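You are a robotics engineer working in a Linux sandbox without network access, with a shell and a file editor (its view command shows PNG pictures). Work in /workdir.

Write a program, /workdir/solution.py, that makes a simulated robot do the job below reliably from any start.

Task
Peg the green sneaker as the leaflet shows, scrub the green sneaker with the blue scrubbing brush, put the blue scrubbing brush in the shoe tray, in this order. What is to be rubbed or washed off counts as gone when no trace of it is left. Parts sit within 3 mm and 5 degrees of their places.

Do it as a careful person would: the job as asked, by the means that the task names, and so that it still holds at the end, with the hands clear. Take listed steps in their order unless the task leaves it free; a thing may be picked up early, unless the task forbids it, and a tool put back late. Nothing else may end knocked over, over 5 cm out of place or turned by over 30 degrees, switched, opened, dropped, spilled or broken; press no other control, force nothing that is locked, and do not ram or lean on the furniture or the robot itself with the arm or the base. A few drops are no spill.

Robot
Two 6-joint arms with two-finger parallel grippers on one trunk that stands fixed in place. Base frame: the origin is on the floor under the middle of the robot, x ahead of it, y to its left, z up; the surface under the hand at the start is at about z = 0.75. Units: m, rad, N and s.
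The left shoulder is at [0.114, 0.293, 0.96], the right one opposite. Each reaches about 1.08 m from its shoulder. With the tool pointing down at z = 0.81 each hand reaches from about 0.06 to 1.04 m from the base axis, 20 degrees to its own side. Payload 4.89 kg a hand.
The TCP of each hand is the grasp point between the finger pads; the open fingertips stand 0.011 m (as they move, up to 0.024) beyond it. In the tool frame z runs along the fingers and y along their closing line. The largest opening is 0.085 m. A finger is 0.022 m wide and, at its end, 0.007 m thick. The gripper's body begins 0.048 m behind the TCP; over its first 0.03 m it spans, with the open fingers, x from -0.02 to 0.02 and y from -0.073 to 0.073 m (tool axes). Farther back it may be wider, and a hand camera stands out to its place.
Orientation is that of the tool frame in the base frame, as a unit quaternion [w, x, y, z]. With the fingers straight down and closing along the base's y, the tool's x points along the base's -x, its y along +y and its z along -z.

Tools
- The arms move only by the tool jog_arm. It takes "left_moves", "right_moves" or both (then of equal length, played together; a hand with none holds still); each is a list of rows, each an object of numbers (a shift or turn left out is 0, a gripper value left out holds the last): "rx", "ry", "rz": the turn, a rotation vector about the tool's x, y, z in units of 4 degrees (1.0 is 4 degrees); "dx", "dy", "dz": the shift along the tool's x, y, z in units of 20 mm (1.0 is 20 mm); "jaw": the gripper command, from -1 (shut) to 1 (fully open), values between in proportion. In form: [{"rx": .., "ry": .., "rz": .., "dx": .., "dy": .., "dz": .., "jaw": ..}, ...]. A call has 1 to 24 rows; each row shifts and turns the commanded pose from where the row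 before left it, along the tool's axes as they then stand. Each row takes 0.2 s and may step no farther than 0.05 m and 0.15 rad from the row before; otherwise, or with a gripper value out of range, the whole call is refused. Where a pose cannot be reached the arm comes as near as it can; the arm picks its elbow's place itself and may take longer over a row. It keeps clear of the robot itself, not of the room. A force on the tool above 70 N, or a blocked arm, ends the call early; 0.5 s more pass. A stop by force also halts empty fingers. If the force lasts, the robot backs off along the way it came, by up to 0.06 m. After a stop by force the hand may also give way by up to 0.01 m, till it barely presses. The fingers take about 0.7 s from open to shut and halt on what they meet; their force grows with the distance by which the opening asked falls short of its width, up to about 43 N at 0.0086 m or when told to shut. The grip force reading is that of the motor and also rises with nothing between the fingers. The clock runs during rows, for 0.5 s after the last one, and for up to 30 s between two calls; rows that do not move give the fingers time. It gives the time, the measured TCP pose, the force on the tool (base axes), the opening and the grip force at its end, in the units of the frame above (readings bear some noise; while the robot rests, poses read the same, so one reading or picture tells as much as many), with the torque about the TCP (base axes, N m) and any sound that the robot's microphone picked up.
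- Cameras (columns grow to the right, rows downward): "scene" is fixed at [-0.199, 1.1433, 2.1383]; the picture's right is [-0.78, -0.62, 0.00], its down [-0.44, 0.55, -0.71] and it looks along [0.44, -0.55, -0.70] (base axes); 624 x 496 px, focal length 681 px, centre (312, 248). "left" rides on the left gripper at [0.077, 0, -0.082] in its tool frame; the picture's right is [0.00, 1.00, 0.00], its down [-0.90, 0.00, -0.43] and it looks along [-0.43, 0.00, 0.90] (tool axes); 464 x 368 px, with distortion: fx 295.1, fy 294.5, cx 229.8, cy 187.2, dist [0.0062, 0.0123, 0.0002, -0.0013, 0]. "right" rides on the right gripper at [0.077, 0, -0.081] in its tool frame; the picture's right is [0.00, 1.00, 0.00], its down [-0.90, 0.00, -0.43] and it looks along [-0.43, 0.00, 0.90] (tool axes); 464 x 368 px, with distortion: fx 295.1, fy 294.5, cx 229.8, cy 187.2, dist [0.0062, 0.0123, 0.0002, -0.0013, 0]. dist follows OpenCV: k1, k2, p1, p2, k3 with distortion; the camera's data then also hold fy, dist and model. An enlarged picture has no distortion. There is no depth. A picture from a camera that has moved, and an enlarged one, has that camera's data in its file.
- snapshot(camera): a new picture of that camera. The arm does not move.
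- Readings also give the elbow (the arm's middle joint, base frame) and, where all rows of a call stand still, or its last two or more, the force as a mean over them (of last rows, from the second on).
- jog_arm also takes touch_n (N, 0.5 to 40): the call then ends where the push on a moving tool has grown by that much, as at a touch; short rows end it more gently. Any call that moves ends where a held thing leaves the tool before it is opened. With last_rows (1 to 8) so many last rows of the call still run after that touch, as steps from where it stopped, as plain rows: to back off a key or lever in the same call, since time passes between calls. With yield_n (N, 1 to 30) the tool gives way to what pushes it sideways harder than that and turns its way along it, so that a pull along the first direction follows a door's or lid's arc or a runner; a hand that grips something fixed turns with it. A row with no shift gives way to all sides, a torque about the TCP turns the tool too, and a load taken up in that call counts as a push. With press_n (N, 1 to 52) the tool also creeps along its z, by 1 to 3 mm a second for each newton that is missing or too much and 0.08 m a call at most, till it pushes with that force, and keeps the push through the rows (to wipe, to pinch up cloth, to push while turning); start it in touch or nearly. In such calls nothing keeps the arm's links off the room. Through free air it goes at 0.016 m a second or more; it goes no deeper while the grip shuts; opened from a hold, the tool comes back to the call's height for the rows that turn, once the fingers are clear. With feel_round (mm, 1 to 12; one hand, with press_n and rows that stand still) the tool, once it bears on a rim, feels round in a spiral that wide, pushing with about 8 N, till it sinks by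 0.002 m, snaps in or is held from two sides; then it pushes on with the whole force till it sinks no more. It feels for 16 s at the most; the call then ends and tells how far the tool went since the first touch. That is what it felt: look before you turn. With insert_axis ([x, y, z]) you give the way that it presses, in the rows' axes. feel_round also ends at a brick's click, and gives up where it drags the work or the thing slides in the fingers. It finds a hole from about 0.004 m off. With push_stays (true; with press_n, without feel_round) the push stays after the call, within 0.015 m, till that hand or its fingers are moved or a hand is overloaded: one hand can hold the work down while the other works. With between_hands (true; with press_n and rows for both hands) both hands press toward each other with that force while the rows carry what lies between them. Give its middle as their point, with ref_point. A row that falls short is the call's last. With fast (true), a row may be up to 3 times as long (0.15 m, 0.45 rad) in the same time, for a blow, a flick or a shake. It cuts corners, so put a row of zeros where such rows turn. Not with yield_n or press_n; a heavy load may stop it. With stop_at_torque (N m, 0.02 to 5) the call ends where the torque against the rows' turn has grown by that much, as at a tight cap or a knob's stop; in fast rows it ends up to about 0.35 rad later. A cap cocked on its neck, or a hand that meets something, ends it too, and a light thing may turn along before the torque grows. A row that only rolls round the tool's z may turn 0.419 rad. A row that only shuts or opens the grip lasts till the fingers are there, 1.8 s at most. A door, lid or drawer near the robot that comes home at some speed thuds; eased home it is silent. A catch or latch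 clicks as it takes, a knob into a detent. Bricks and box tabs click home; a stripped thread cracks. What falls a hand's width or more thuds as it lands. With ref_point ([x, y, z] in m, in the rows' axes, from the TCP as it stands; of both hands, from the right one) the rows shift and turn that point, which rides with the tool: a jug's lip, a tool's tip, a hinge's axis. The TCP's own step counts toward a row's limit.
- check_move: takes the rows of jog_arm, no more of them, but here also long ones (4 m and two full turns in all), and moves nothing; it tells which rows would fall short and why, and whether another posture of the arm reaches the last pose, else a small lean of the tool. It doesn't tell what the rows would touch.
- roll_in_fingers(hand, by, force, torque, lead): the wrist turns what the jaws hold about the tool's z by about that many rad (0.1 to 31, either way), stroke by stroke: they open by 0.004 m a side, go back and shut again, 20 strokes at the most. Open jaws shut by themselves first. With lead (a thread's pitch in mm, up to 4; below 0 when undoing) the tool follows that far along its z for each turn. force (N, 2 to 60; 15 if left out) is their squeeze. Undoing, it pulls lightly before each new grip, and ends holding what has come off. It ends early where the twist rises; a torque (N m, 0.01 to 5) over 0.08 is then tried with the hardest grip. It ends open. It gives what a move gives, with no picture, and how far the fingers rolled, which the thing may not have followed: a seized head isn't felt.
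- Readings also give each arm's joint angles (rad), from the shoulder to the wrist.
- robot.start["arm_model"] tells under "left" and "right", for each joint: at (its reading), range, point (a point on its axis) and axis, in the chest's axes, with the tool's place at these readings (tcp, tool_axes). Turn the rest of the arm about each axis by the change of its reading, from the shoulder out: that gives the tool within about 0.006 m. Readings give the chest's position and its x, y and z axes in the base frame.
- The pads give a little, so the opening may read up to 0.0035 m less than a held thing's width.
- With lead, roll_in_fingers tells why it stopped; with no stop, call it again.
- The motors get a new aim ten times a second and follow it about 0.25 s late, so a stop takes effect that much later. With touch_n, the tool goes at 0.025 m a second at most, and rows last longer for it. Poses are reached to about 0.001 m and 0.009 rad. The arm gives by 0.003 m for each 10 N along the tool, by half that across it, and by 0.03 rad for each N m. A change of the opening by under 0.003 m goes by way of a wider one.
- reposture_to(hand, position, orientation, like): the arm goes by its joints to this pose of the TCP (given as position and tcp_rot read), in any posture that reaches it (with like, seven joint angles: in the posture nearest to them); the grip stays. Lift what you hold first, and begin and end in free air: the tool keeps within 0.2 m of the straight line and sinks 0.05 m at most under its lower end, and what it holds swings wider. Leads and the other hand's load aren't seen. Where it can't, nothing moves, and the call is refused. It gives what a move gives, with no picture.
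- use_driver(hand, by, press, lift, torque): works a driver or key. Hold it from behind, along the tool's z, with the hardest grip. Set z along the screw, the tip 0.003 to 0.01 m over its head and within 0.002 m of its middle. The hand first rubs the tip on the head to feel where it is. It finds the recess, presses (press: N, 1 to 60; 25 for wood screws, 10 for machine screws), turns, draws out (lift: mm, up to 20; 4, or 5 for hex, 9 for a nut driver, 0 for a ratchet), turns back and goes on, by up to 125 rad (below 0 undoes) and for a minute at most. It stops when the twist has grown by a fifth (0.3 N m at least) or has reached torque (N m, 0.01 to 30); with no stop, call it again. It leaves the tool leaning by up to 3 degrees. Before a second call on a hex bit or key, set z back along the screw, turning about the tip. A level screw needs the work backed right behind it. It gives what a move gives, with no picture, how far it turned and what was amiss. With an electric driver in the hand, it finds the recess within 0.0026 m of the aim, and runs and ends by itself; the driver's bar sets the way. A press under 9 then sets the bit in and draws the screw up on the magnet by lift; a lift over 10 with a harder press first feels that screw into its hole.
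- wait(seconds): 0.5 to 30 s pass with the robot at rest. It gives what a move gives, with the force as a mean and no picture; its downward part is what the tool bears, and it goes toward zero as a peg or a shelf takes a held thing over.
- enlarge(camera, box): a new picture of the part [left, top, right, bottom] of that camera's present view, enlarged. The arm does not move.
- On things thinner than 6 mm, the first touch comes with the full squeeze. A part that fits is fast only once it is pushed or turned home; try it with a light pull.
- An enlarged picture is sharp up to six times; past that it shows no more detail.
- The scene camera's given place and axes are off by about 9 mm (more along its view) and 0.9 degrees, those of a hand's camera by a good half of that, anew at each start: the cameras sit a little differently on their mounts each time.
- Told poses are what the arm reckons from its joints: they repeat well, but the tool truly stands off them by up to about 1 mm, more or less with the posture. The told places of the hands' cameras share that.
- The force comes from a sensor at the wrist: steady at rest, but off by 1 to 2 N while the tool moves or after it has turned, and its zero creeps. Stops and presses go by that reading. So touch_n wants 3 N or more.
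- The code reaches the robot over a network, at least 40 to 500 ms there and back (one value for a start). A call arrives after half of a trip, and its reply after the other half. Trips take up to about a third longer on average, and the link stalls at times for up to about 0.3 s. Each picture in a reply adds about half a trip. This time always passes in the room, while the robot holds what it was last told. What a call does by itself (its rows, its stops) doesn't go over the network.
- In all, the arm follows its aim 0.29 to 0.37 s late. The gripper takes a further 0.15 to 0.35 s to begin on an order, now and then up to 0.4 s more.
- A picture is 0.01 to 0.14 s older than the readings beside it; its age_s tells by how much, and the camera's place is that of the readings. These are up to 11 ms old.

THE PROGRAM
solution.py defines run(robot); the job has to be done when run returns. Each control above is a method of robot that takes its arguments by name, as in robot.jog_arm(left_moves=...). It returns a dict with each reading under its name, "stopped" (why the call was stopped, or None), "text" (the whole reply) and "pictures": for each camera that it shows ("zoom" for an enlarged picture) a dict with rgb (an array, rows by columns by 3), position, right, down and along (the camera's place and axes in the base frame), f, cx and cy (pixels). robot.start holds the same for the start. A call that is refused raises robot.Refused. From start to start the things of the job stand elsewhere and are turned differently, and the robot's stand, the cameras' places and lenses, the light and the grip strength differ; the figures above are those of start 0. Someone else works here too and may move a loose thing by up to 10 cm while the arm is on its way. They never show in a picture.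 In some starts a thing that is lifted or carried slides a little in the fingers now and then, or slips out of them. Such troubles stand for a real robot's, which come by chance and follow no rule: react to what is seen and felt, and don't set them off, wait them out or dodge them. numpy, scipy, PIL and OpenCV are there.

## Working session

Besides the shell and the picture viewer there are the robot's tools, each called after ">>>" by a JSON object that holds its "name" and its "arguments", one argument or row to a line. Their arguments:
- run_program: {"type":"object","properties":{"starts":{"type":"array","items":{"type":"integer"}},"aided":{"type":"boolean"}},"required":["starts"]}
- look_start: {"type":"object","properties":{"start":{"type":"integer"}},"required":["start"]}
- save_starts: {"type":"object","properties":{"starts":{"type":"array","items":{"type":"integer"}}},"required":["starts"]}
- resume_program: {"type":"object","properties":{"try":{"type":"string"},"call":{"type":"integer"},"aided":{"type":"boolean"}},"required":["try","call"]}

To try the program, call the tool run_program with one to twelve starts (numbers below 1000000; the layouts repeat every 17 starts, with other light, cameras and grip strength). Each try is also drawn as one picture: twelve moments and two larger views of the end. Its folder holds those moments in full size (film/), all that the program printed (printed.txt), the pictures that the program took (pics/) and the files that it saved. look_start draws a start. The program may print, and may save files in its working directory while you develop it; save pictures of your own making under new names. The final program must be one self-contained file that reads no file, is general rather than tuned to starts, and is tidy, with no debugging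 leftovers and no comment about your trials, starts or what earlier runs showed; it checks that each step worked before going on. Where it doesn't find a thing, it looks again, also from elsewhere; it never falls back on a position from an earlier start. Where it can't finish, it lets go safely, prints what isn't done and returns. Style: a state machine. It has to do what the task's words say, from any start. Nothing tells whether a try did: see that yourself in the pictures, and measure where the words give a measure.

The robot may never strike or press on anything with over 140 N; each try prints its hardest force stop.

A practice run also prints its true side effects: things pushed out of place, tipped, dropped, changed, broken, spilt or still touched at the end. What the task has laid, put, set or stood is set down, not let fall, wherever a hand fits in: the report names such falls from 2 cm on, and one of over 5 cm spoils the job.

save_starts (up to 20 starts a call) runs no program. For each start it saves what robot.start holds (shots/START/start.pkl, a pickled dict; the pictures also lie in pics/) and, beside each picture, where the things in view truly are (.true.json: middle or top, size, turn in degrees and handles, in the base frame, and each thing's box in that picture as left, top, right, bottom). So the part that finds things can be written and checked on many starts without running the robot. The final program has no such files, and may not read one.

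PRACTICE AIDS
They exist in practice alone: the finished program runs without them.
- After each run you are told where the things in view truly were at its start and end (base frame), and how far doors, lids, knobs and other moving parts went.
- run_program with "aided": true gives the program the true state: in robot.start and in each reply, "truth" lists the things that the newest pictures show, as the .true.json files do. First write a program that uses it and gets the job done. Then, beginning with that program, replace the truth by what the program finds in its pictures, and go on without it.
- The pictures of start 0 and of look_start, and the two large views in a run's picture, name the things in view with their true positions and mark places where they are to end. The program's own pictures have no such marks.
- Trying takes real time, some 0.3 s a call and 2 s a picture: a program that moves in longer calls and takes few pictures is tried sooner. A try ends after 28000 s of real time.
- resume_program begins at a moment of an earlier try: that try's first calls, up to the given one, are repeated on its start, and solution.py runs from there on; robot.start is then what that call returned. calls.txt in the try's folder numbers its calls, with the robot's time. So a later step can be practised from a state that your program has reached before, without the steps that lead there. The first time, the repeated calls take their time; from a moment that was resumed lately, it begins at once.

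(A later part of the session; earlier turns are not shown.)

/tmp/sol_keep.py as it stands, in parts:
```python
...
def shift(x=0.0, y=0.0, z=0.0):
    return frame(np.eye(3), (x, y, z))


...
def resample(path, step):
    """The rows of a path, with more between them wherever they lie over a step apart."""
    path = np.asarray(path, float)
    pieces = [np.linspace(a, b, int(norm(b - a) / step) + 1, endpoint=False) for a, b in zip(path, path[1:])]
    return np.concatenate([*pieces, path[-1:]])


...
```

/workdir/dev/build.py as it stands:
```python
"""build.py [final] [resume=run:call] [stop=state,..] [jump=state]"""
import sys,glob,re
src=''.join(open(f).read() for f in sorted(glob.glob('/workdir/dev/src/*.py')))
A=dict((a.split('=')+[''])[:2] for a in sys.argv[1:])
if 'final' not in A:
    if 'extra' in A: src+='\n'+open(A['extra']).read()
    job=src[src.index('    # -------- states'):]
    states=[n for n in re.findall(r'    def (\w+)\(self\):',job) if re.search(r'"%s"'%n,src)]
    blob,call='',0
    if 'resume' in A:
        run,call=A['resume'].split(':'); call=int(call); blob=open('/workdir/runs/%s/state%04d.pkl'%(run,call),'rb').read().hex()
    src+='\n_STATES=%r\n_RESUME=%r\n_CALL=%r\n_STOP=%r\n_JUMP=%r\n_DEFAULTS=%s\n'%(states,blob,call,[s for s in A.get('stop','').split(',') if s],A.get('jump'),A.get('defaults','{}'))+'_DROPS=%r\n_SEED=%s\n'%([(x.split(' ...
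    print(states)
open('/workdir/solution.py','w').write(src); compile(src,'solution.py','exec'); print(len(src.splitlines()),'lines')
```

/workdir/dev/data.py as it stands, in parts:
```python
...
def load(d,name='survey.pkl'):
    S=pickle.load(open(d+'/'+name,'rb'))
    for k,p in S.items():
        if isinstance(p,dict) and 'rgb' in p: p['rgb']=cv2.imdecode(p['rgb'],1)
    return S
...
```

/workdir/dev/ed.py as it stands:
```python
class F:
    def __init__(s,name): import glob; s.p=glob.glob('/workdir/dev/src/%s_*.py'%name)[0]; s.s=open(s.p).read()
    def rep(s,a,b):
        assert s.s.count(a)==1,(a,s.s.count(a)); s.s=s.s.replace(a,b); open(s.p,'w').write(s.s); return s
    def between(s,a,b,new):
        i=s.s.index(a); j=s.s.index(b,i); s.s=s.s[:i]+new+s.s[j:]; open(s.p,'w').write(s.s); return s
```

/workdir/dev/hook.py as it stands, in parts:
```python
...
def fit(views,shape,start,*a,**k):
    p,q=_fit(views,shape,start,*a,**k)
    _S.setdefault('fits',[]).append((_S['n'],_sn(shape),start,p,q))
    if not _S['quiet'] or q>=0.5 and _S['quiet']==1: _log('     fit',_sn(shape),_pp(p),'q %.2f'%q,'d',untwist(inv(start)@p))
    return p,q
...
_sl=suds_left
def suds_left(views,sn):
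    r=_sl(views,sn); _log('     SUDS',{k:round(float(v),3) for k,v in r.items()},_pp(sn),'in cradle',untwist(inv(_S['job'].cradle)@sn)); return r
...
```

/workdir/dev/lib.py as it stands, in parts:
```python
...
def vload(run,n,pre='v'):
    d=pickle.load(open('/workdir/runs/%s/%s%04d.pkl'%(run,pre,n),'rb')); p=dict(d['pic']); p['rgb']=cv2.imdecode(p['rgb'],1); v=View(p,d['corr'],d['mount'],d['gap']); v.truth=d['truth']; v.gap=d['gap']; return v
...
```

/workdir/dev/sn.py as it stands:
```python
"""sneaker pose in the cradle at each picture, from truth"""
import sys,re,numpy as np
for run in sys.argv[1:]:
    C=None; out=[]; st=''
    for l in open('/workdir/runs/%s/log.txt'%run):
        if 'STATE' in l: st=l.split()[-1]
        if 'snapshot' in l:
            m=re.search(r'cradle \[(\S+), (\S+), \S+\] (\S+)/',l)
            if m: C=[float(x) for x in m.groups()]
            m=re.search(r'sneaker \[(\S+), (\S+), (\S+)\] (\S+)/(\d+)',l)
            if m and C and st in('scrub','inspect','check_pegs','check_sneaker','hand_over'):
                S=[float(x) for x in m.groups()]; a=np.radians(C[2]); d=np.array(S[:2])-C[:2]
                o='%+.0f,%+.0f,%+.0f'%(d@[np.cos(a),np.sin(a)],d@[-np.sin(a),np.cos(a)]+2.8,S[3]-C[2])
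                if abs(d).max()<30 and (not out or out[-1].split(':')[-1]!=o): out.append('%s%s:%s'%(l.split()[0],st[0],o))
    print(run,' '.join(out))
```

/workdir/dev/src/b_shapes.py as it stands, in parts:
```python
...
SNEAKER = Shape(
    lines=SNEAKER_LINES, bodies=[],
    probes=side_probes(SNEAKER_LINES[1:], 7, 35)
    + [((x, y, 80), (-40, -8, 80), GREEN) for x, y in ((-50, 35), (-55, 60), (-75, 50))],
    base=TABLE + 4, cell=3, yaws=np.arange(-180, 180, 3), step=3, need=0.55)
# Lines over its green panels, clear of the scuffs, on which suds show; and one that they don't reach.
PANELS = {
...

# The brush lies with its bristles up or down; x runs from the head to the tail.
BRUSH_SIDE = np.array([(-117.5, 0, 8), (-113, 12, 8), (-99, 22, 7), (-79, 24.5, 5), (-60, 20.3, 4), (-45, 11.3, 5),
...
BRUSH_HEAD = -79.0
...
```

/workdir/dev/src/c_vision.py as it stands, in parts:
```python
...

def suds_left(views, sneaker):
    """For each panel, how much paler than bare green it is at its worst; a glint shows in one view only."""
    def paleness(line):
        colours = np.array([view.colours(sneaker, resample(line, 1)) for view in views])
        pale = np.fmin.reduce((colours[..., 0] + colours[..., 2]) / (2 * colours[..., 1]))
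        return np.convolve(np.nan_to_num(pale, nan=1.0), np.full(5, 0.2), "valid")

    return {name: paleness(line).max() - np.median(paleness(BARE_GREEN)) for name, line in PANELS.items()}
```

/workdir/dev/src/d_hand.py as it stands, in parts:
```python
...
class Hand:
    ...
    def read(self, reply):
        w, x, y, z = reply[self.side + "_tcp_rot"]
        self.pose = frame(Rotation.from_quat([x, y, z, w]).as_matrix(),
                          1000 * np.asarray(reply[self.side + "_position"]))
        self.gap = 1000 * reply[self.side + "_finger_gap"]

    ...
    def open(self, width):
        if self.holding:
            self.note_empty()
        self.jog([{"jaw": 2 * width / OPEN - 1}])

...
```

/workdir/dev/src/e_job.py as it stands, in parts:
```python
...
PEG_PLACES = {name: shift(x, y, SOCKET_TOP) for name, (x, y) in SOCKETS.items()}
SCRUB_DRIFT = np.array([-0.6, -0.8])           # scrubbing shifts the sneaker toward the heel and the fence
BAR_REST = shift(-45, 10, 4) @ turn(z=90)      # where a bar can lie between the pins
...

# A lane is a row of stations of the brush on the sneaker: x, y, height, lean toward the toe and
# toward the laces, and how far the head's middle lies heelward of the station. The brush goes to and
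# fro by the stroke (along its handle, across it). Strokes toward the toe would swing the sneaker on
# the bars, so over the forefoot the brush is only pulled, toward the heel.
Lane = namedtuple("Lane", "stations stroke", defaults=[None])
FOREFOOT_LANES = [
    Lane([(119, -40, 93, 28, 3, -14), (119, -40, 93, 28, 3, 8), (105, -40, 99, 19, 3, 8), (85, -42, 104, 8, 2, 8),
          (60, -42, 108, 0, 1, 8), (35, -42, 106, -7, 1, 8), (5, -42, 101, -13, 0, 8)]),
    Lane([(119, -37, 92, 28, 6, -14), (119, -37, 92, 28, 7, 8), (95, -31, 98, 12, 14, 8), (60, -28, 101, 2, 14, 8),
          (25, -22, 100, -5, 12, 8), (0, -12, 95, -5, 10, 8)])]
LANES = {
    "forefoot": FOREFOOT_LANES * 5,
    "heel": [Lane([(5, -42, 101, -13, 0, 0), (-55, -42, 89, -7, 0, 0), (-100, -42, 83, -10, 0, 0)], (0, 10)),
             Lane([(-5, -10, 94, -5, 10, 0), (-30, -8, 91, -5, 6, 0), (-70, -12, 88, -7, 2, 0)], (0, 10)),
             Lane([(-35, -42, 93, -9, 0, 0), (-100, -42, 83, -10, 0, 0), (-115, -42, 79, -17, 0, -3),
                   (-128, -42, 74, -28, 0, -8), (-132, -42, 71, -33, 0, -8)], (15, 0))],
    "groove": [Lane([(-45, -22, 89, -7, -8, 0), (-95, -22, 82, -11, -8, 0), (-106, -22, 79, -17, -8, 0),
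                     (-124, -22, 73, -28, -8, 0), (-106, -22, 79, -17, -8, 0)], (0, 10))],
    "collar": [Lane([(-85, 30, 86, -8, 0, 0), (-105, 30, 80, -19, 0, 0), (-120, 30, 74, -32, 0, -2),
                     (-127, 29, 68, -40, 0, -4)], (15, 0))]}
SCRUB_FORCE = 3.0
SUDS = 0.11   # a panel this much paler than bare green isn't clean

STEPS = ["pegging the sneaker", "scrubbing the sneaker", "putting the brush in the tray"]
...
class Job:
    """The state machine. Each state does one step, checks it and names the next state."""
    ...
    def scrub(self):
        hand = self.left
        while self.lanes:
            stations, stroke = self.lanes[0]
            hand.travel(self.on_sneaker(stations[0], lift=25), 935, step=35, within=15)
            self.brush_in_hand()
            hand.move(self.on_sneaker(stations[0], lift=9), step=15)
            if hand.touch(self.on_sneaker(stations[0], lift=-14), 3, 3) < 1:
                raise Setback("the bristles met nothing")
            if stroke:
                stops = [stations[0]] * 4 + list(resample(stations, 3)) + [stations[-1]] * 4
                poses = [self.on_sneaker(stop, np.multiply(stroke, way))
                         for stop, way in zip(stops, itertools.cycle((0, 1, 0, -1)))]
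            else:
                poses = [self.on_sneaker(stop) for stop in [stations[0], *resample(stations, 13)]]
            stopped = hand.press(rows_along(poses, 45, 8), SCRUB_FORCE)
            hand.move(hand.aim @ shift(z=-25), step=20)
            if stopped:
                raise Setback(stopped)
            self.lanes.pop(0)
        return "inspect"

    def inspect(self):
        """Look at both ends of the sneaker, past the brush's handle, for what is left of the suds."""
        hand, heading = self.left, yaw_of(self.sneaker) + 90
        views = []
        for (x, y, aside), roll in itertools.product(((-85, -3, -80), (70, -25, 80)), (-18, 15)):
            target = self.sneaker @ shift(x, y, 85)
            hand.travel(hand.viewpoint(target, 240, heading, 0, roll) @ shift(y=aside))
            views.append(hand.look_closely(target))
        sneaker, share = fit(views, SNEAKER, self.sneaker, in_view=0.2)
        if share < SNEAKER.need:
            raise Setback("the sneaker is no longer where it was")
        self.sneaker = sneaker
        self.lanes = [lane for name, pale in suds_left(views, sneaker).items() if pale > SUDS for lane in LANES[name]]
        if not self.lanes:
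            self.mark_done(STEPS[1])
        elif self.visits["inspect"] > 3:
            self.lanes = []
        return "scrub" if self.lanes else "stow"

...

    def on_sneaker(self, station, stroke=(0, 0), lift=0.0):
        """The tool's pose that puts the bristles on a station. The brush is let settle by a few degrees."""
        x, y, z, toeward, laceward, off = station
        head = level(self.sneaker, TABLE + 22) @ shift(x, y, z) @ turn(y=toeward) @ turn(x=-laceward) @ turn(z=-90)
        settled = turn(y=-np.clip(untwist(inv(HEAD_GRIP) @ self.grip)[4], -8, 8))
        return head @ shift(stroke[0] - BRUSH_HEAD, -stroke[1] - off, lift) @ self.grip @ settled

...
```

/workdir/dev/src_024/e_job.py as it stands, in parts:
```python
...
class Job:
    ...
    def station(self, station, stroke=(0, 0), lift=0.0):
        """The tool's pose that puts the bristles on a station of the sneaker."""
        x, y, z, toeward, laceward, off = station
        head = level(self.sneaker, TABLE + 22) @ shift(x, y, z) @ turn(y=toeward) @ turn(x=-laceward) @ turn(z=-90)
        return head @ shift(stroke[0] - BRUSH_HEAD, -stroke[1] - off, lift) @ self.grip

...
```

View /tmp/m.png

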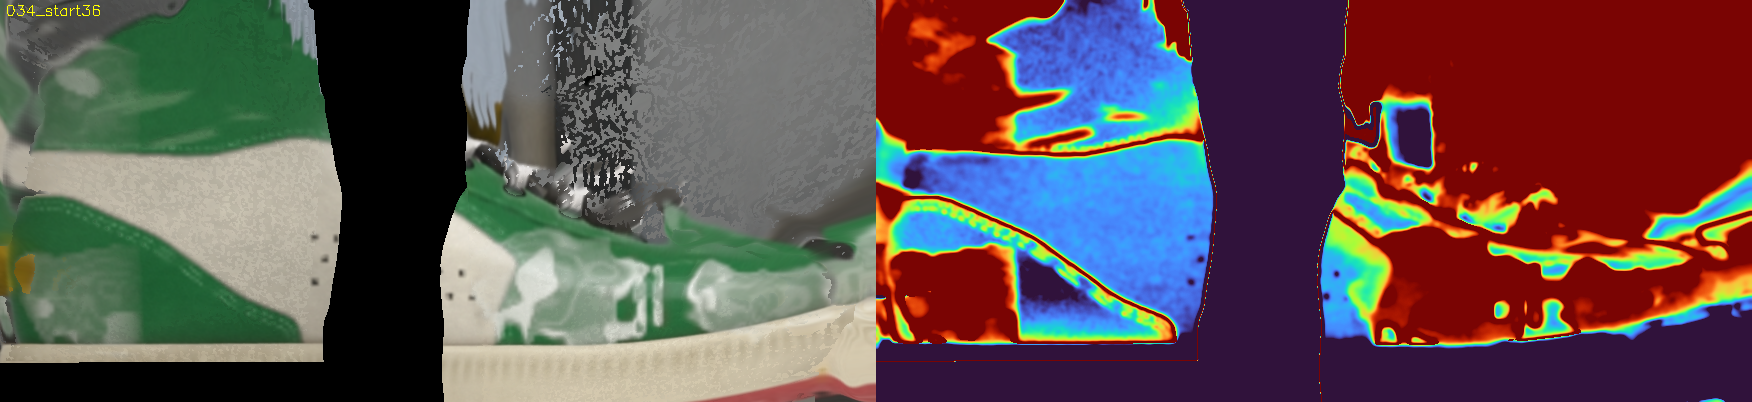

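```bash
cd /workdir/dev; python - <<'E'
exec(open('/workdir/dev/ed.py').read())
e=F('e')
e.between('# A lane is a row','SCRUB_FORCE = ','''# A lane is a row of stations of the brush on the sneaker: x, y, height, lean toward the toe and
# toward the laces, and how far the head's middle lies heelward of the station. The brush rubs to and
# fro as it goes, and so many times more at the end. Strokes toward the toe would swing the sneaker's
# forefoot on its bar, so there the brush is only pulled, toward the heel.
Lane = namedtuple("Lane", "stations rubs", defaults=[0])
LANES = {
    "forefoot": 5 * [
        Lane([(119, -40, 93, 28, 3, -14), (119, -40, 93, 28, 3, 8), (105, -40, 99, 19, 3, 8),
              (85, -42, 104, 8, 2, 8), (60, -42, 108, 0, 1, 8), (35, -42, 106, -7, 1, 8), (5, -42, 101, -13, 0, 8)]),
        Lane([(119, -37, 92, 28, 6, -14), (119, -37, 92, 28, 7, 8), (95, -31, 98, 12, 14, 8),
              (60, -28, 101, 2, 14, 8), (25, -22, 100, -5, 12, 8), (0, -12, 95, -5, 10, 8)])],
    "side": [Lane([(-5, -10, 94, -5, 10, 0), (-30, -8, 91, -5, 6, 0), (-70, -12, 88, -7, 2, 0)], 1)],
    "heel": [Lane([(5, -42, 101, -13, 0, 0), (-55, -42, 89, -7, 0, 0), (-100, -42, 83, -10, 0, 0),
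                   (-115, -44, 79, -17, 0, -3), (-128, -44, 74, -29, 0, -8)], 4)],
    "groove": [Lane([(-45, -22, 89, -7, -8, 0), (-95, -22, 82, -11, -8, 0), (-118, -22, 76, -20, -8, 0)], 7)],
    "collar": [Lane([(-85, 30, 86, -8, 0, 0), (-105, 30, 80, -19, 0, 0), (-120, 30, 74, -30, 0, 0),
                     (-126, 29, 69, -38, 0, -2)], 4)]}
''')
e.rep('SCRUB_FORCE = 3.0','SCRUB_FORCE, STROKE = 3.0, 9.0')
e.rep('stations, stroke = self.lanes[0]','stations, rubs = self.lanes[0]')
e.rep('''            if stroke:
                stops = [stations[0]] * 4 + list(resample(stations, 3)) + [stations[-1]] * 4
                poses = [self.on_sneaker(stop, np.multiply(stroke, way))
                         for stop, way in zip(stops, itertools.cycle((0, 1, 0, -1)))]''','''            if rubs:
                stops = [stations[0]] * 4 + list(resample(stations, 3)) + [stations[-1]] * 4 * rubs
                poses = list(map(self.on_sneaker, stops, itertools.cycle((0, STROKE, 0, -STROKE))))''')
e.rep('def on_sneaker(self, station, stroke=(0, 0), lift=0.0)','def on_sneaker(self, station, stroke=0.0, lift=0.0)')
e.rep('shift(stroke[0] - BRUSH_HEAD, -stroke[1] - off, lift)','shift(-BRUSH_HEAD, -stroke - off, lift)')
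e.rep('SCRUB_DRIFT = np.array([-0.6, -0.8])','SCRUB_DRIFT = np.array([-1.3, -0.8])')
E
cat > x/groove.py <<'E'
_L=LANES['groove']+LANES['collar']
_ho=Job.hand_over
def _hand_over(s):
    s.lanes=list(_L); s.visits['inspect']=5
    return _ho(s)
Job.hand_over=lambda self:_hand_over(self)
E
python build.py resume=029_start36:207 extra=x/groove.py stop=stow
```

```text
['survey', 'check_bars', 'take_bar', 'set_bar', 'retrieve_bar', 'check_sneaker', 'retrieve_sneaker', 'take_sneaker', 'lay_sneaker', 'check_pegs', 'take_peg', 'set_peg', 'retrieve_peg', 'stand_peg', 'take_brush', 'hand_over', 'retrieve_brush', 'scrub', 'inspect', 'stow', 'check_tray']
1399 lines
```

>>> {"name": "resume_program", "arguments": {
  "try": "029_start36",
  "call": 207,
  "aided": true
}}

```text
start 36: the program ran to its end; ended at 403 s after 47 calls; force stops 0; side effects: none; picture: runs/035_start36/film.png
truly, at the start (base frame, m): scrubbing cradle middle [0.656, -0.026, 0.779], turned -92.0 degrees; rest bar middle [0.831, 0.07, 0.763], turned 0.0 degrees; rest bar middle [0.885, 0.07, 0.763], turned 0.0 degrees; holding peg middle [0.937, 0.135, 0.802], turned -90.0 degrees; holding peg middle [0.937, 0.07, 0.802], turned -90.0 degrees; holding peg middle [0.937, 0.005, 0.802], turned -90.0 degrees; green sneaker middle [0.71, 0.296, 0.804], turned 0.0 degrees; blue scrubbing brush middle [0.609, -0.554, 0.765], turned -101.0 degrees; new stud middle [0.628, 0.473, 0.776], turned -90.0 degrees
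truly, at the end (base frame, m): scrubbing cradle middle [0.656, -0.026, 0.779], turned -92.0 degrees; rest bar middle [0.654, -0.077, 0.763], turned 88.0 degrees; holding peg middle [0.701, -0.032, 0.801], turned 49.0 degrees; holding peg middle [0.596, -0.188, 0.8], turned 13.0 degrees; holding peg middle [0.638, 0.138, 0.8], turned -163.0 degrees; green sneaker middle [0.654, -0.026, 0.822], turned -92.0 degrees; blue scrubbing brush middle [0.707, 0.297, 0.767], turned -180.0 degrees; shoe tray top [0.709, 0.297, 0.754], turned -90.0 degrees; shoe tray middle [0.709, 0.297, 0.756], turned -90.0 degrees; right red sneaker middle [0.785, -0.396, 0.801], turned -41.0 degrees; soap pump middle [0.749, -0.648, 0.912], slid to -0.0 (shut 0.0, open 0.01); pump top middle [0.748, -0.644, 0.823], turned -90.0 degrees
truly, parts that move: soap pump slides from 0 (shut) to 10 (open) mm: -0 at the start, -0 to -0 on the way, -0 at the end; white cleaner spray button slides from 0 (shut) to 4 (open) mm: -0 at the start, -0 to -0 on the way, -0 at the end
Not done: scrubbing the sneaker; putting the brush in the tray
```

```bash
cd /workdir/dev; R=035_start36; python sn.py $R; W=150 ./lg $R 221 297 | grep "press\|in_hand\|SUDS"; python om.py $R
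```

```text
035_start36 213h:+0,+1,+0
 223 346.5 in_hand BRUSH_DOWN (555.7 24.4 872.7 | yaw 178.9 tilt 12.1) q 0.86 of 10 slid [-2.1 -1.1 -1.8 -0.8 2.3 -0.1]
 226 355.7 jog l 24 {'press_n': 3.0} [627.4 84.6 892.7] F [-0.1,-1.5,4.3] M [-0.06,0.1,0.05] gap 0.0468 37.5 
 227 361.2 jog l 24 {'press_n': 3.0} [628. 104.3 887. ] F [-0.3,-0.4,3.4] M [-0.03,0.09,0.02] gap 0.0468 37.3 
 228 363.9 jog l 10 {'press_n': 3.0} [628. 105.8 886.4] F [0.1,4.9,2.7] M [0.02,0.01,-0.14] gap 0.0468 37.6 
 231 366.7 in_hand BRUSH_DOWN (610.7 62.5 880.2 | yaw 178.1 tilt 8.8) q 0.99 of 10 slid [ 0.6 0. 0.3 0.2 -0.1 -0.1]
 234 375.5 jog l 24 {'press_n': 3.0} [685. 121. 871.2] F [0.3,2.0,5.2] M [0.06,0.07,0.01] gap 0.0468 37.4 
 235 379.2 jog l 15 {'press_n': 3.0} [684.3 114.4 876.5] F [-0.6,1.6,1.5] M [0.01,-0.08,0.03] gap 0.0468 37.7 
 248 388.1 SUDS {'forefoot': 0.312,'heel': 0.045,'groove': 0.053,'collar': 0.032} (654.3 -26.1 771.4 | yaw -92.2 tilt 0.1) in cradle [-0.3 -2.1 21.8 -
035_start36 [(239, np.float64(0.88)), (242, np.float64(0.82)), (245, np.float64(0.78)), (248, np.float64(0.74))]
```

View /tmp/m.png

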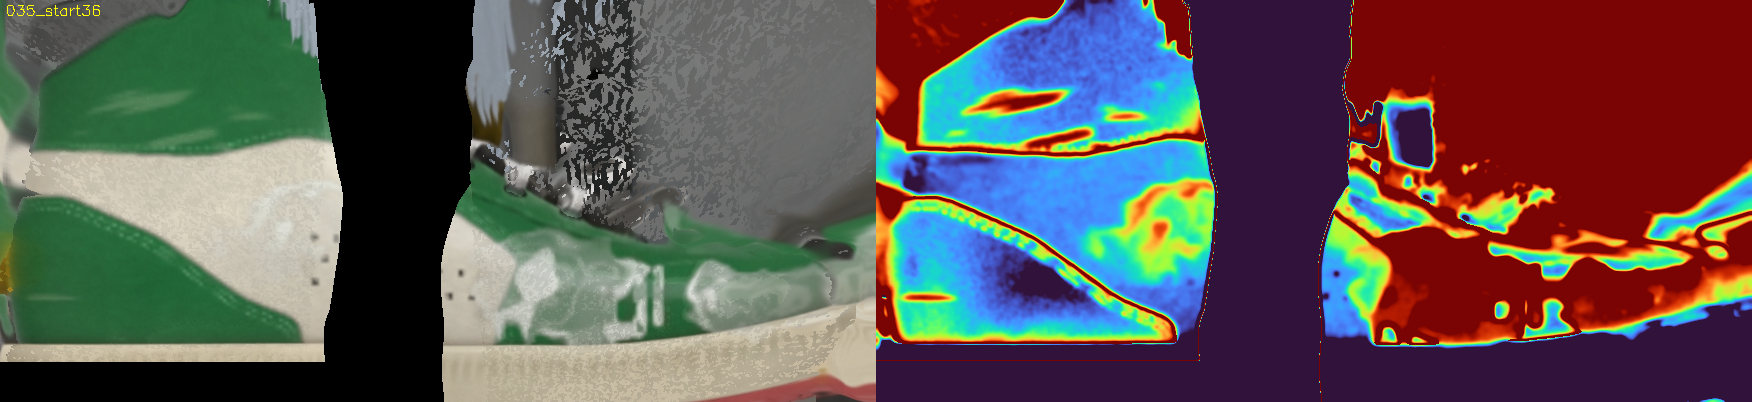

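```bash
cd /workdir/dev; python - <<'E'
exec(open('/workdir/dev/ed.py').read())
b=F('b')
b.between('# Lines over its green panels','# The brush lies with','''# Lines over its panels, clear of the scuffs, on which suds show; each with a line of the same colour
# that they don't reach, and by how much the two may differ when the panel is clean.
BARE_GREEN, BARE_CREAM = [(-74, 32, 86), (-58, 50, 89)], [(-105, 0, 79), (-80, 2, 84)]
PANELS = {
    "forefoot": ([(29, -36, 102), (60, -41, 104), (90, -40, 100), (26, -47, 102), (55, -48, 105), (80, -46, 103),
                  (105, -42, 97), (126, -36, 86), (126, -30, 84), (119, -25, 86), (70, -24, 98), (38, -19, 98)],
                 BARE_GREEN, 0.09),
    "side": ([(-66, -22, 86), (-52, -15, 88), (-49, -2, 88), (-38, -1, 89)], BARE_CREAM, 0.02),
    "heel": ([(-100, -46, 78), (-120, -46, 73), (-134, -47, 65), (-115, -41, 75), (-76, -41, 83), (-92, -31, 81),
              (-120, -30, 74), (-135, -30, 65), (-134, -21, 66), (-105, -23, 79)], BARE_GREEN, 0.09),
    "groove": ([(-54, -49.5, 83), (-100, -49.5, 77), (-120, -49.5, 72), (-132, -49, 65)], BARE_GREEN, 0.09),
    "collar": ([(-104, 16, 78), (-118, 16, 73), (-128, 17, 65), (-127, 31, 66), (-112, 43, 77), (-84, 42, 86),
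                (-84, 36, 86), (-112, 36, 77), (-122, 28, 71), (-115, 20, 75), (-82, 23, 84)], BARE_GREEN, 0.09)}

''')
c=F('c')
s=c.s; i=s.index('def suds_left')
open(c.p,'w').write(s[:i]+'''def suds_left(views, sneaker):
    """For each panel, how bluish it is at its worst, as a share of its limit; a glint shows in one view only."""
    def blueness(line):
        colours = np.array([view.colours(sneaker, resample(line, 0.5)) for view in views])
        blue = np.fmin.reduce(colours[..., 2] / colours[..., 1])
        return np.convolve(blue[np.isfinite(blue)], np.full(10, 0.1), "valid")

    return {name: (blueness(line).max() - np.median(blueness(bare))) / limit
            for name, (line, bare, limit) in PANELS.items()}


''')
e=F('e')
e.rep("SUDS = 0.11   # a panel this much paler than bare green isn't clean\n","")
e.rep('for name, pale in suds_left(views, sneaker).items() if pale > SUDS for lane','for name, suds in suds_left(views, sneaker).items() if suds > 1 for lane')
E
cat > su.py <<'E'
from lib import *
for run in sys.argv[1:]:
    L=open('/workdir/runs/%s/log.txt'%run).read().splitlines()
    zs=sorted(int(f[-8:-4]) for f in glob.glob('/workdir/runs/%s/z*.pkl'%run)); F=pickle.load(open('/workdir/runs/%s/fits.pkl'%run,'rb'))
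    for l in L:
        if 'SUDS' in l:
            n=int(l.split()[0]); V=[vload(run,k,'z') for k in zs if k<=n][-4:]; P=[f for f in F if f[0]==n and f[1]=='SNEAKER'][-1][3]
            P=fit(V,SNEAKER,P,in_view=0.2)[0]
            print(run,n,{k:round(float(x*PANELS[k][2]),3) for k,x in suds_left(V,P).items()})
E
python su.py 031_start36 033_start36 034_start36 035_start36 029_start20 029_start43; python build.py
```

```text
031_start36 240 {'forefoot': 0.235, 'side': 0.022, 'heel': 0.159, 'groove': 0.158, 'collar': 0.233}
033_start36 309 {'forefoot': 0.027, 'side': 0.003, 'heel': 0.016, 'groove': 0.022, 'collar': 0.018}
034_start36 254 {'forefoot': 0.238, 'side': 0.003, 'heel': 0.193, 'groove': 0.189, 'collar': 0.204}
035_start36 248 {'forefoot': 0.236, 'side': 0.023, 'heel': 0.023, 'groove': 0.027, 'collar': 0.016}
029_start20 294 {'forefoot': 0.035, 'side': 0.004, 'heel': 0.075, 'groove': 0.151, 'collar': 0.016}
029_start43 359 {'forefoot': 0.03, 'side': 0.005, 'heel': 0.062, 'groove': 0.125, 'collar': 0.019}
['survey', 'check_bars', 'take_bar', 'set_bar', 'retrieve_bar', 'check_sneaker', 'retrieve_sneaker', 'take_sneaker', 'lay_sneaker', 'check_pegs', 'take_peg', 'set_peg', 'retrieve_peg', 'stand_peg', 'take_brush', 'hand_over', 'retrieve_brush', 'scrub', 'inspect', 'stow', 'check_tray']
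1395 lines
```

>>> {"name": "run_program", "arguments": {
  "starts": [57,61,49,62],
  "aided": true
}}

```text
start 57: the program ran to its end; ended at 554 s after 317 calls; force stops 0; side effects: none; picture: runs/036_start57/film.png
truly, at the start (base frame, m): scrubbing cradle middle [0.615, -0.035, 0.779], turned -90.0 degrees; rest bar middle [0.771, 0.063, 0.763], turned 4.0 degrees; rest bar middle [0.825, 0.067, 0.763], turned 4.0 degrees; holding peg middle [0.873, 0.135, 0.802], turned -86.0 degrees; holding peg middle [0.877, 0.07, 0.802], turned -86.0 degrees; holding peg middle [0.881, 0.005, 0.802], turned -86.0 degrees; green sneaker middle [0.648, 0.303, 0.804], turned -2.0 degrees; blue scrubbing brush middle [0.559, -0.533, 0.765], turned -105.0 degrees; worn stud middle [0.593, 0.663, 0.91], turned -90.0 degrees; worn stud middle [0.643, 0.663, 0.91], turned -90.0 degrees; new stud middle [0.632, 0.473, 0.776], turned -90.0 degrees; new stud middle [0.578, 0.473, 0.776], turned -90.0 degrees; new stud middle [0.632, 0.527, 0.776], turned -90.0 degrees; new stud middle [0.578, 0.527, 0.776], turned -90.0 degrees; stud block middle [0.605, 0.5, 0.759], turned -90.0 degrees; rugby boot middle [0.619, 0.742, 0.859], turned -90.0 degrees
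truly, at the end (base frame, m): scrubbing cradle middle [0.615, -0.035, 0.779], turned -90.0 degrees; rest bar middle [0.615, -0.086, 0.763], turned 90.0 degrees; rest bar middle [0.616, 0.065, 0.763], turned 90.0 degrees; holding peg middle [0.66, -0.04, 0.801], turned 55.0 degrees; holding peg middle [0.561, -0.199, 0.8], turned 20.0 degrees; holding peg middle [0.592, 0.128, 0.8], turned -155.0 degrees; green sneaker middle [0.614, -0.036, 0.822], turned -90.0 degrees; blue scrubbing brush middle [0.651, 0.307, 0.767], turned 175.0 degrees; shoe tray top [0.647, 0.304, 0.754], turned -92.0 degrees; shoe tray middle [0.647, 0.304, 0.756], turned -92.0 degrees; right red sneaker middle [0.735, -0.396, 0.801], turned -41.0 degrees; soap pump middle [0.699, -0.648, 0.912], slid to -0.0 (shut 0.0, open 0.01); worn stud middle [0.593, 0.663, 0.91], turned -90.0 degrees; pump top middle [0.698, -0.644, 0.823], turned -90.0 degrees; worn stud middle [0.643, 0.663, 0.91], turned -90.0 degrees; soap pump bottle middle [0.698, -0.644, 0.813], turned -90.0 degrees
truly, parts that move: soap pump slides from 0 (shut) to 10 (open) mm: -0 at the start, -0 to -0 on the way, -0 at the end
Setback in scrub: the left hand can't get where it has to
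Setback in scrub: the left hand can't get where it has to
Setback in scrub: the left hand can't get where it has to
Setback in scrub: the left hand can't get where it has to
Setback in scrub: the left hand can't get where it has to
Not done: scrubbing the sneaker; putting the brush in the tray

start 61: the program ran to its end; ended at 559 s after 331 calls; force stops 0; side effects: none; picture: runs/036_start61/film.png
truly, at the start (base frame, m): scrubbing cradle middle [0.665, 0.015, 0.779], turned -90.0 degrees; rest bar middle [0.83, 0.124, 0.763], turned 0.0 degrees; rest bar middle [0.884, 0.124, 0.763], turned 0.0 degrees; holding peg middle [0.936, 0.189, 0.802], turned -90.0 degrees; holding peg middle [0.936, 0.124, 0.802], turned -90.0 degrees; holding peg middle [0.936, 0.059, 0.802], turned -90.0 degrees; green sneaker middle [0.71, 0.346, 0.804], turned 0.0 degrees; blue scrubbing brush middle [0.615, -0.48, 0.765], turned -100.0 degrees; new stud middle [0.628, 0.523, 0.776], turned -90.0 degrees; worn stud middle [0.643, 0.713, 0.91], turned -90.0 degrees; new stud middle [0.682, 0.523, 0.776], turned -90.0 degrees; new stud middle [0.628, 0.577, 0.776], turned -90.0 degrees; worn stud middle [0.693, 0.713, 0.91], turned -90.0 degrees; stud block middle [0.655, 0.55, 0.759], turned -90.0 degrees; new stud middle [0.682, 0.577, 0.776], turned -90.0 degrees; shoe tray middle [0.71, 0.345, 0.756], turned -90.0 degrees
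truly, at the end (base frame, m): scrubbing cradle middle [0.665, 0.015, 0.779], turned -90.0 degrees; rest bar middle [0.665, -0.036, 0.763], turned 89.0 degrees; holding peg middle [0.71, 0.011, 0.801], turned 47.0 degrees; holding peg middle [0.61, -0.149, 0.8], turned 12.0 degrees; green sneaker middle [0.661, 0.016, 0.822], turned -91.0 degrees; blue scrubbing brush middle [0.706, 0.344, 0.767], turned -180.0 degrees; shoe tray top [0.709, 0.347, 0.754], turned -90.0 degrees; soap pump middle [0.749, -0.598, 0.912], slid to -0.0 (shut 0.0, open 0.01); shoe tray middle [0.709, 0.347, 0.756], turned -90.0 degrees; pump top middle [0.748, -0.594, 0.823], turned -90.0 degrees; right red sneaker middle [0.785, -0.347, 0.801], turned -41.0 degrees; new stud middle [0.682, 0.523, 0.776], turned -90.0 degrees; new stud middle [0.628, 0.577, 0.776], turned -90.0 degrees; stud block middle [0.655, 0.55, 0.759], turned -90.0 degrees; new stud middle [0.682, 0.577, 0.776], turned -90.0 degrees; soap pump bottle middle [0.748, -0.594, 0.813], turned -90.0 degrees
truly, parts that move: soap pump slides from 0 (shut) to 10 (open) mm: -0 at the start, -0 to -0 on the way, -0 at the end; white cleaner spray button slides from 0 (shut) to 4 (open) mm: -0 at the start, -0 to -0 on the way, -0 at the end
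The job is done.

start 49: the program ran to its end; ended at 736 s after 445 calls; force stops 0; side effects: none; picture: runs/036_start49/film.png
truly, at the start (base frame, m): scrubbing cradle middle [0.665, 0.165, 0.779], turned -90.0 degrees; rest bar middle [0.83, 0.272, 0.763], turned -3.0 degrees; rest bar middle [0.884, 0.27, 0.763], turned -3.0 degrees; holding peg middle [0.939, 0.333, 0.802], turned -93.0 degrees; holding peg middle [0.936, 0.268, 0.802], turned -93.0 degrees; holding peg middle [0.933, 0.203, 0.802], turned -93.0 degrees; green sneaker middle [0.71, 0.504, 0.804], turned 0.0 degrees; blue scrubbing brush middle [0.569, -0.286, 0.765], turned 91.0 degrees; new stud middle [0.628, 0.673, 0.776], turned -90.0 degrees
truly, at the end (base frame, m): scrubbing cradle middle [0.665, 0.165, 0.779], turned -90.0 degrees; rest bar middle [0.665, 0.114, 0.763], turned 89.0 degrees; rest bar middle [0.665, 0.265, 0.763], turned 90.0 degrees; holding peg middle [0.643, 0.328, 0.8], turned 173.0 degrees; holding peg middle [0.71, 0.161, 0.801], turned 52.0 degrees; holding peg middle [0.61, 0.001, 0.8], turned 4.0 degrees; green sneaker middle [0.665, 0.166, 0.822], turned -89.0 degrees; blue scrubbing brush middle [0.706, 0.502, 0.767], turned -180.0 degrees; shoe tray top [0.71, 0.504, 0.754], turned -90.0 degrees; soap pump middle [0.749, -0.448, 0.912], slid to -0.0 (shut 0.0, open 0.01); pump top middle [0.748, -0.444, 0.823], turned -90.0 degrees; red water dipper middle [0.635, -0.615, 0.812], turned -118.0 degrees; soap pump bottle middle [0.748, -0.444, 0.813], turned -90.0 degrees; shoe tray middle [0.71, 0.504, 0.756], turned -90.0 degrees; white spray cap middle [0.839, -0.482, 0.867], turned -102.0 degrees; white cleaner spray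 button middle [0.842, -0.439, 0.856], slid to -0.0 (shut 0.0, open 0.004)
truly, parts that move: soap pump slides from 0 (shut) to 10 (open) mm: -0 at the start, -0 to -0 on the way, -0 at the end; white cleaner spray button slides from 0 (shut) to 4 (open) mm: -0 at the start, -0 to -0 on the way, -0 at the end
The job is done.

start 62: the program ran to its end; ended at 243 s after 145 calls; force stops 0; side effects: none; picture: runs/036_start62/film.png
truly, at the start (base frame, m): scrubbing cradle middle [0.588, 0.075, 0.779], turned -90.0 degrees; rest bar middle [0.769, 0.173, 0.763], turned -3.0 degrees; rest bar middle [0.823, 0.17, 0.763], turned -3.0 degrees; holding peg middle [0.878, 0.232, 0.802], turned -93.0 degrees; holding peg middle [0.875, 0.167, 0.802], turned -93.0 degrees; holding peg middle [0.871, 0.102, 0.802], turned -93.0 degrees; green sneaker middle [0.651, 0.402, 0.804], turned 180.0 degrees; blue scrubbing brush middle [0.595, -0.424, 0.765], turned -86.0 degrees; shoe tray top [0.651, 0.402, 0.754], turned 90.0 degrees; worn stud middle [0.593, 0.763, 0.91], turned -90.0 degrees; worn stud middle [0.643, 0.763, 0.91], turned -90.0 degrees; new stud middle [0.578, 0.573, 0.776], turned -90.0 degrees; worn stud middle [0.648, 0.819, 0.91], turned -90.0 degrees; new stud middle [0.578, 0.627, 0.776], turned -90.0 degrees; new stud middle [0.632, 0.573, 0.776], turned -90.0 degrees; new stud middle [0.632, 0.627, 0.776], turned -90.0 degrees
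truly, at the end (base frame, m): scrubbing cradle middle [0.588, 0.075, 0.779], turned -90.0 degrees; rest bar middle [0.588, 0.024, 0.763], turned 90.0 degrees; rest bar middle [0.588, 0.174, 0.763], turned 90.0 degrees; green sneaker middle [0.659, 0.395, 0.804], turned -178.0 degrees; blue scrubbing brush middle [0.595, -0.424, 0.765], turned -86.0 degrees; shoe tray top [0.655, 0.399, 0.754], turned 90.0 degrees; soap pump middle [0.699, -0.548, 0.912], slid to -0.0 (shut 0.0, open 0.01); pump top middle [0.698, -0.544, 0.823], turned -90.0 degrees; shoe tray middle [0.655, 0.399, 0.756], turned 90.0 degrees; right red sneaker middle [0.735, -0.296, 0.801], turned -41.0 degrees; soap pump bottle middle [0.698, -0.544, 0.813], turned -90.0 degrees; new stud middle [0.578, 0.573, 0.776], turned -90.0 degrees; new stud middle [0.632, 0.573, 0.776], turned -90.0 degrees; white cleaner spray button middle [0.792, -0.539, 0.856], slid to -0.0 (shut 0.0, open 0.004); clear spray cap middle [0.792, -0.539, 0.848], turned -90.0 degrees; white spray cap middle [0.789, -0.582, 0.867], turned -102.0 degrees
truly, parts that move: soap pump slides from 0 (shut) to 10 (open) mm: -0 at the start, -0 to -0 on the way, -0 at the end; white cleaner spray button slides from 0 (shut) to 4 (open) mm: -0 at the start, -0 to -0 on the way, -0 at the end
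Setback in lay_sneaker: the left hand can't get where it has to
Setback in lay_sneaker: the left hand can't get where it has to
Setback in lay_sneaker: the left hand can't get where it has to
Setback in lay_sneaker: the left hand can't get where it has to
Setback in lay_sneaker: the left hand can't get where it has to
Not done: pegging the sneaker; scrubbing the sneaker; putting the brush in the tray
```

```bash
cd /workdir/dev; for r in 57 61 49 62; do ./st 036_start$r | cut -c1-1100; done; python sn.py 036_start{57,61,49}; python su.py 036_start{61,49}; W=170 ./lg 036_start62 70 100
```

```text
0:survey 17:check_bars 19:take_bar 28:set_bar 36:check_bars 38:take_bar 50:take_bar 59:set_bar 67:check_bars 69:check_sneaker 71:take_sneaker 77:lay_sneaker 91:check_sneaker 93:take_sneaker 99:lay_sneaker 105:check_sneaker 107:take_sneaker 113:lay_sneaker 119:check_sneaker 121:take_sneaker 127:lay_sneaker 133:check_sneaker 135:check_pegs 137:take_peg 149:set_peg 161:check_pegs 163:take_peg 175:set_peg 186:check_pegs 188:take_peg 200:set_peg 211:check_pegs 213:take_brush 233:hand_over 247:scrub [250  SETBACK the left hand can't get where it has to] 252:scrub [255  SETBACK the left hand can't get where it has to] 263:retrieve_brush 275:scrub [279  SETBACK the left hand can't get where it has to] 281:scrub [284  SETBACK the left hand can't get where it has to] 292:retrieve_brush 304:scrub [308  SETBACK the left hand can't get where it has to] t=553.7
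0:survey 17:check_bars 19:take_bar 28:set_bar 36:check_bars 38:take_bar 50:take_bar 59:set_bar 67:check_bars 69:check_sneaker 71:take_sneaker 77:lay_sneaker 91:check_sneaker 93:check_pegs 95:take_peg 108:set_peg 119:check_pegs 121:take_peg 133:set_peg 144:check_pegs 146:take_peg 158:set_peg 169:check_pegs 171:take_brush 191:hand_over 205:scrub 295:inspect 307:stow 313:check_tray 315:check_sneaker 317:check_pegs t=558.8
0:survey 17:check_bars 19:take_bar 28:set_bar 37:check_bars 39:take_bar 51:take_bar 60:set_bar 69:check_bars 71:check_sneaker 73:take_sneaker 79:lay_sneaker 93:check_sneaker 95:check_pegs 97:take_peg 109:set_peg 120:check_pegs 122:take_peg 134:set_peg 145:check_pegs 147:take_peg 159:set_peg 171:check_pegs 173:take_brush 193:hand_over 207:scrub 297:inspect 309:stow 315:check_tray 317:check_sneaker 319:take_sneaker 325:lay_sneaker 331:check_sneaker 333:take_sneaker 339:lay_sneaker 345:check_sneaker 347:take_sneaker 353:lay_sneaker 359:check_sneaker 361:take_sneaker 367:lay_sneaker 373:check_sneaker 375:take_sneaker 381:lay_sneaker 387:check_sneaker 389:take_sneaker 395:lay_sneaker 401:check_sneaker 403:take_sneaker 409:lay_sneaker 415:check_sneaker 417:take_sneaker 423:lay_sneaker 429:check_sneaker 431:check_pegs t=735.8
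0:survey 17:check_bars 19:take_bar 28:set_bar 36:check_bars 38:take_bar 50:take_bar 59:set_bar 67:check_bars 69:check_sneaker 71:take_sneaker 77:lay_sneaker [82  SETBACK the left hand can't get where it has to] 84:lay_sneaker [85  SETBACK the left hand can't get where it has to] 92:retrieve_sneaker 97:take_sneaker 104:lay_sneaker [109  SETBACK the left hand can't get where it has to] 111:lay_sneaker [112  SETBACK the left hand can't get where it has to] 119:retrieve_sneaker 124:take_sneaker 131:lay_sneaker [136  SETBACK the left hand can't get where it has to] t=242.9
036_start57 93c:+2,+3,+0 107c:-1,+2,+0 121c:-1,+1,+0 135c:+1,+2,+0
036_start61 93c:+1,-0,+0 219s:-0,-0,+0 231s:-0,-0,-1 237s:-1,-0,-1 249s:-2,-0,-1 261s:-2,-1,-1 267s:-3,-1,-1 274s:-2,-1,-1 282s:-1,-1,-1
036_start49 95c:+1,+1,+0 173c:-0,-0,+1 215s:-1,-0,+0 239s:-2,-0,+0 257s:-3,-0,+0 269s:-3,-1,+0 292s:-2,-1,+0 333c:-3,+1,+0 347c:-2,+2,+1 375c:-3,+1,+1 389c:-3,+2,+1 403c:-2,+2,+1 417c:-3,+3,+1 431c:-1,+3,+1
036_start61 307 {'forefoot': 0.023, 'side': 0.004, 'heel': 0.024, 'groove': 0.039, 'collar': 0.016}
036_start49 309 {'forefoot': 0.035, 'side': 0.004, 'heel': 0.026, 'groove': 0.032, 'collar': 0.02}
 70 113.2 jog l 8 [ 672. 420.3 1056.9] F [-0.1,-0.6,-0.3] M [0.09,-0.02,-0.01] gap 0.0445 0.0 
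 71 113.2 fit SNEAKER (651.8 401.9 754.1 | yaw 179.8 tilt 0.0) q 0.92 d [-4.8 0.1 0.1 0. -0. -0.2]
 71 113.2 STATE take_sneaker
 72 116.4 jog l 1 1.0 [ 671.8 421.5 1056.9] F [-0.1,-0.2,-0.4] M [0.03,-0.02,0.01] gap 0.0852 0.0 
 73 121.8 jog l 23 [580.2 446.6 928.3] F [1.0,0.7,-1.2] M [-0.23,0.17,0.31] gap 0.0852 0.0 
 74 121.8 fit SNEAKER (651.7 401.4 753.9 | yaw 179.9 tilt 0.0) q 0.88 d [ 0.1 0.5 -0.2 -0. -0. 0.1]
 75 123.3 jog l 3 [580.1 446.7 878.5] F [0.7,0.2,-0.9] M [-0.16,0.12,0.29] gap 0.0852 0.1 
 76 126.5 jog l 12 {'touch_n': 5} [580. 446.8 818.8] F [0.3,0.4,0.1] M [-0.08,0.04,0.0] gap 0.0852 0.1 
 77 128.5 jog l 1 -1.0 [579.5 446.9 821.7] F [-2.6,0.2,8.0] M [-0.39,-0.15,-0.01] gap 0.0716 18.6 
 77 128.5 STATE lay_sneaker
 78 130.0 jog l 2 [579.2 446.8 834.6] F [0.2,0.4,-4.9] M [-0.04,0.33,-0.03] gap 0.0705 15.5 
 79 130.0 in_hand SNEAKER (647.7 402.3 763.1 | yaw 179.1 tilt 4.1) q 0.81 of 2 slid [ 3. -0.1 -6.3 -3.7 -1.5 -1. ]
 80 131.8 jog l 4 [580.5 449.7 900.5] F [0.3,0.2,-4.8] M [-0.02,0.38,-0.02] gap 0.0705 20.1 
 81 131.8 in_hand SNEAKER (653.7 402.7 833.7 | yaw -179.4 tilt 1.4) q 0.83 of 1 slid [-1.7 -0.3 -0.1 -0. 1.6 0.5]
 82 133.5 jog l 19 [575.3 402.2 901.8] F [0.4,0.4,-4.7] M [-0.12,0.41,-0.01] gap 0.0705 20.4 
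 82 133.5 SETBACK the left hand can't get where it has to
 83 134.5 jog r 1 [ 480.3 -400.4 1080.4] F [0.6,0.2,0.1] M [-0.03,0.09,0.01] gap 0.0852 0.1 
 84 135.4 jog l 1 [575.3 402.2 901.7] F [0.7,0.6,-4.5] M [-0.15,0.44,-0.01] gap 0.0705 20.5 
 84 135.4 STATE lay_sneaker
 85 136.4 jog l 16 [575.3 402.2 901.7] F [0.4,0.7,-4.6] M [-0.16,0.39,-0.01] gap 0.0705 20.7 
 85 136.4 SETBACK the left hand can't get where it has to
 86 137.4 jog r 1 [ 480.3 -400.5 1080.4] F [0.1,0.5,-0.1] M [-0.08,0.02,0.0] gap 0.0852 0.1 
 87 138.4 jog l 1 [575.3 402.2 901.7] F [0.2,0.9,-4.6] M [-0.2,0.38,-0.01] gap 0.0705 20.4 
 88 140.9 jog l 9 [579.1 446. 851.5] F [0.4,0.6,-4.1] M [-0.07,0.39,0.0] gap 0.0705 20.1 
 89 143.5 jog l 10 {'touch_n': 3.5} [580.3 446.2 822.3] F [0.6,-0.3,-1.8] M [-0.13,0.07,0.04] gap 0.0705 20.2 row 10 (left touch 
 90 145.1 jog l 1 0.9882352941176471 [580.3 446.2 822.3] F [-0.2,-0.1,-0.4] M [0.02,-0.03,0.0] gap 0.0852 0.0 
 91 146.7 jog l 4 [580.2 446.3 872.3] F [-0.3,-0.4,-0.7] M [0.05,-0.06,-0.01] gap 0.0852 0.0 
 92 148.0 jog l 3 [580.8 445.4 912.3] F [-0.3,-0.3,-0.9] M [0.03,-0.04,-0.02] gap 0.0852 0.1 
 92 148.0 STATE retrieve_sneaker
 93 153.6 jog l 24 [ 591.6 445.8 1071.4] F [-0.8,-0.4,0.1] M [0.19,-0.13,-0.29] gap 0.0852 0.0 
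 94 154.6 jog l 1 [ 592.7 445.2 1077.2] F [-1.1,-0.3,0.3] M [0.17,-0.19,-0.32] gap 0.0852 0.0 
 95 154.6 askew 3 0.7s
 96 158.2 jog l 10 [ 630.2 492.8 1046.4] F [-0.6,-1.6,1.1] M [0.47,-0.1,-0.47] gap 0.0852 0.1 
 97 158.2 fit SNEAKER (654.2 401.0 754.4 | yaw -179.9 tilt 0.2) q 0.92 d [-0.3 -0.3 -0.2 -0.2 0.2 -0.1]
 97 158.2 fit SNEAKER (654.2 401.0 754.4 | yaw -179.9 tilt 0.2) q 0.92 d [-0.6 -0.3 -0.4 -0.2 0.3 -0.1]
 97 158.2 fit SNEAKER (654.2 401.0 754.4 | yaw -179.9 tilt 0.2) q 0.92 d [-0. -0.3 0.1 -0.2 0. -0. ]
 97 158.2 STATE take_sneaker
 98 159.5 jog l 1 1.0 [ 630.3 492.9 1046.4] F [-1.0,-0.9,1.4] M [0.4,-0.14,-0.45] gap 0.0852 0.0 
 99 165.1 jog l 24 [595.8 456.8 973.7] F [-0.1,-0.2,-0.4] M [0.05,-0.01,-0.09] gap 0.0852 0.2 
 100 167.6 jog l 9 [583.4 445.2 929.2] F [0.1,-0.1,-0.3] M [0.01,0.0,-0.02] gap 0.0852 0.1 
```

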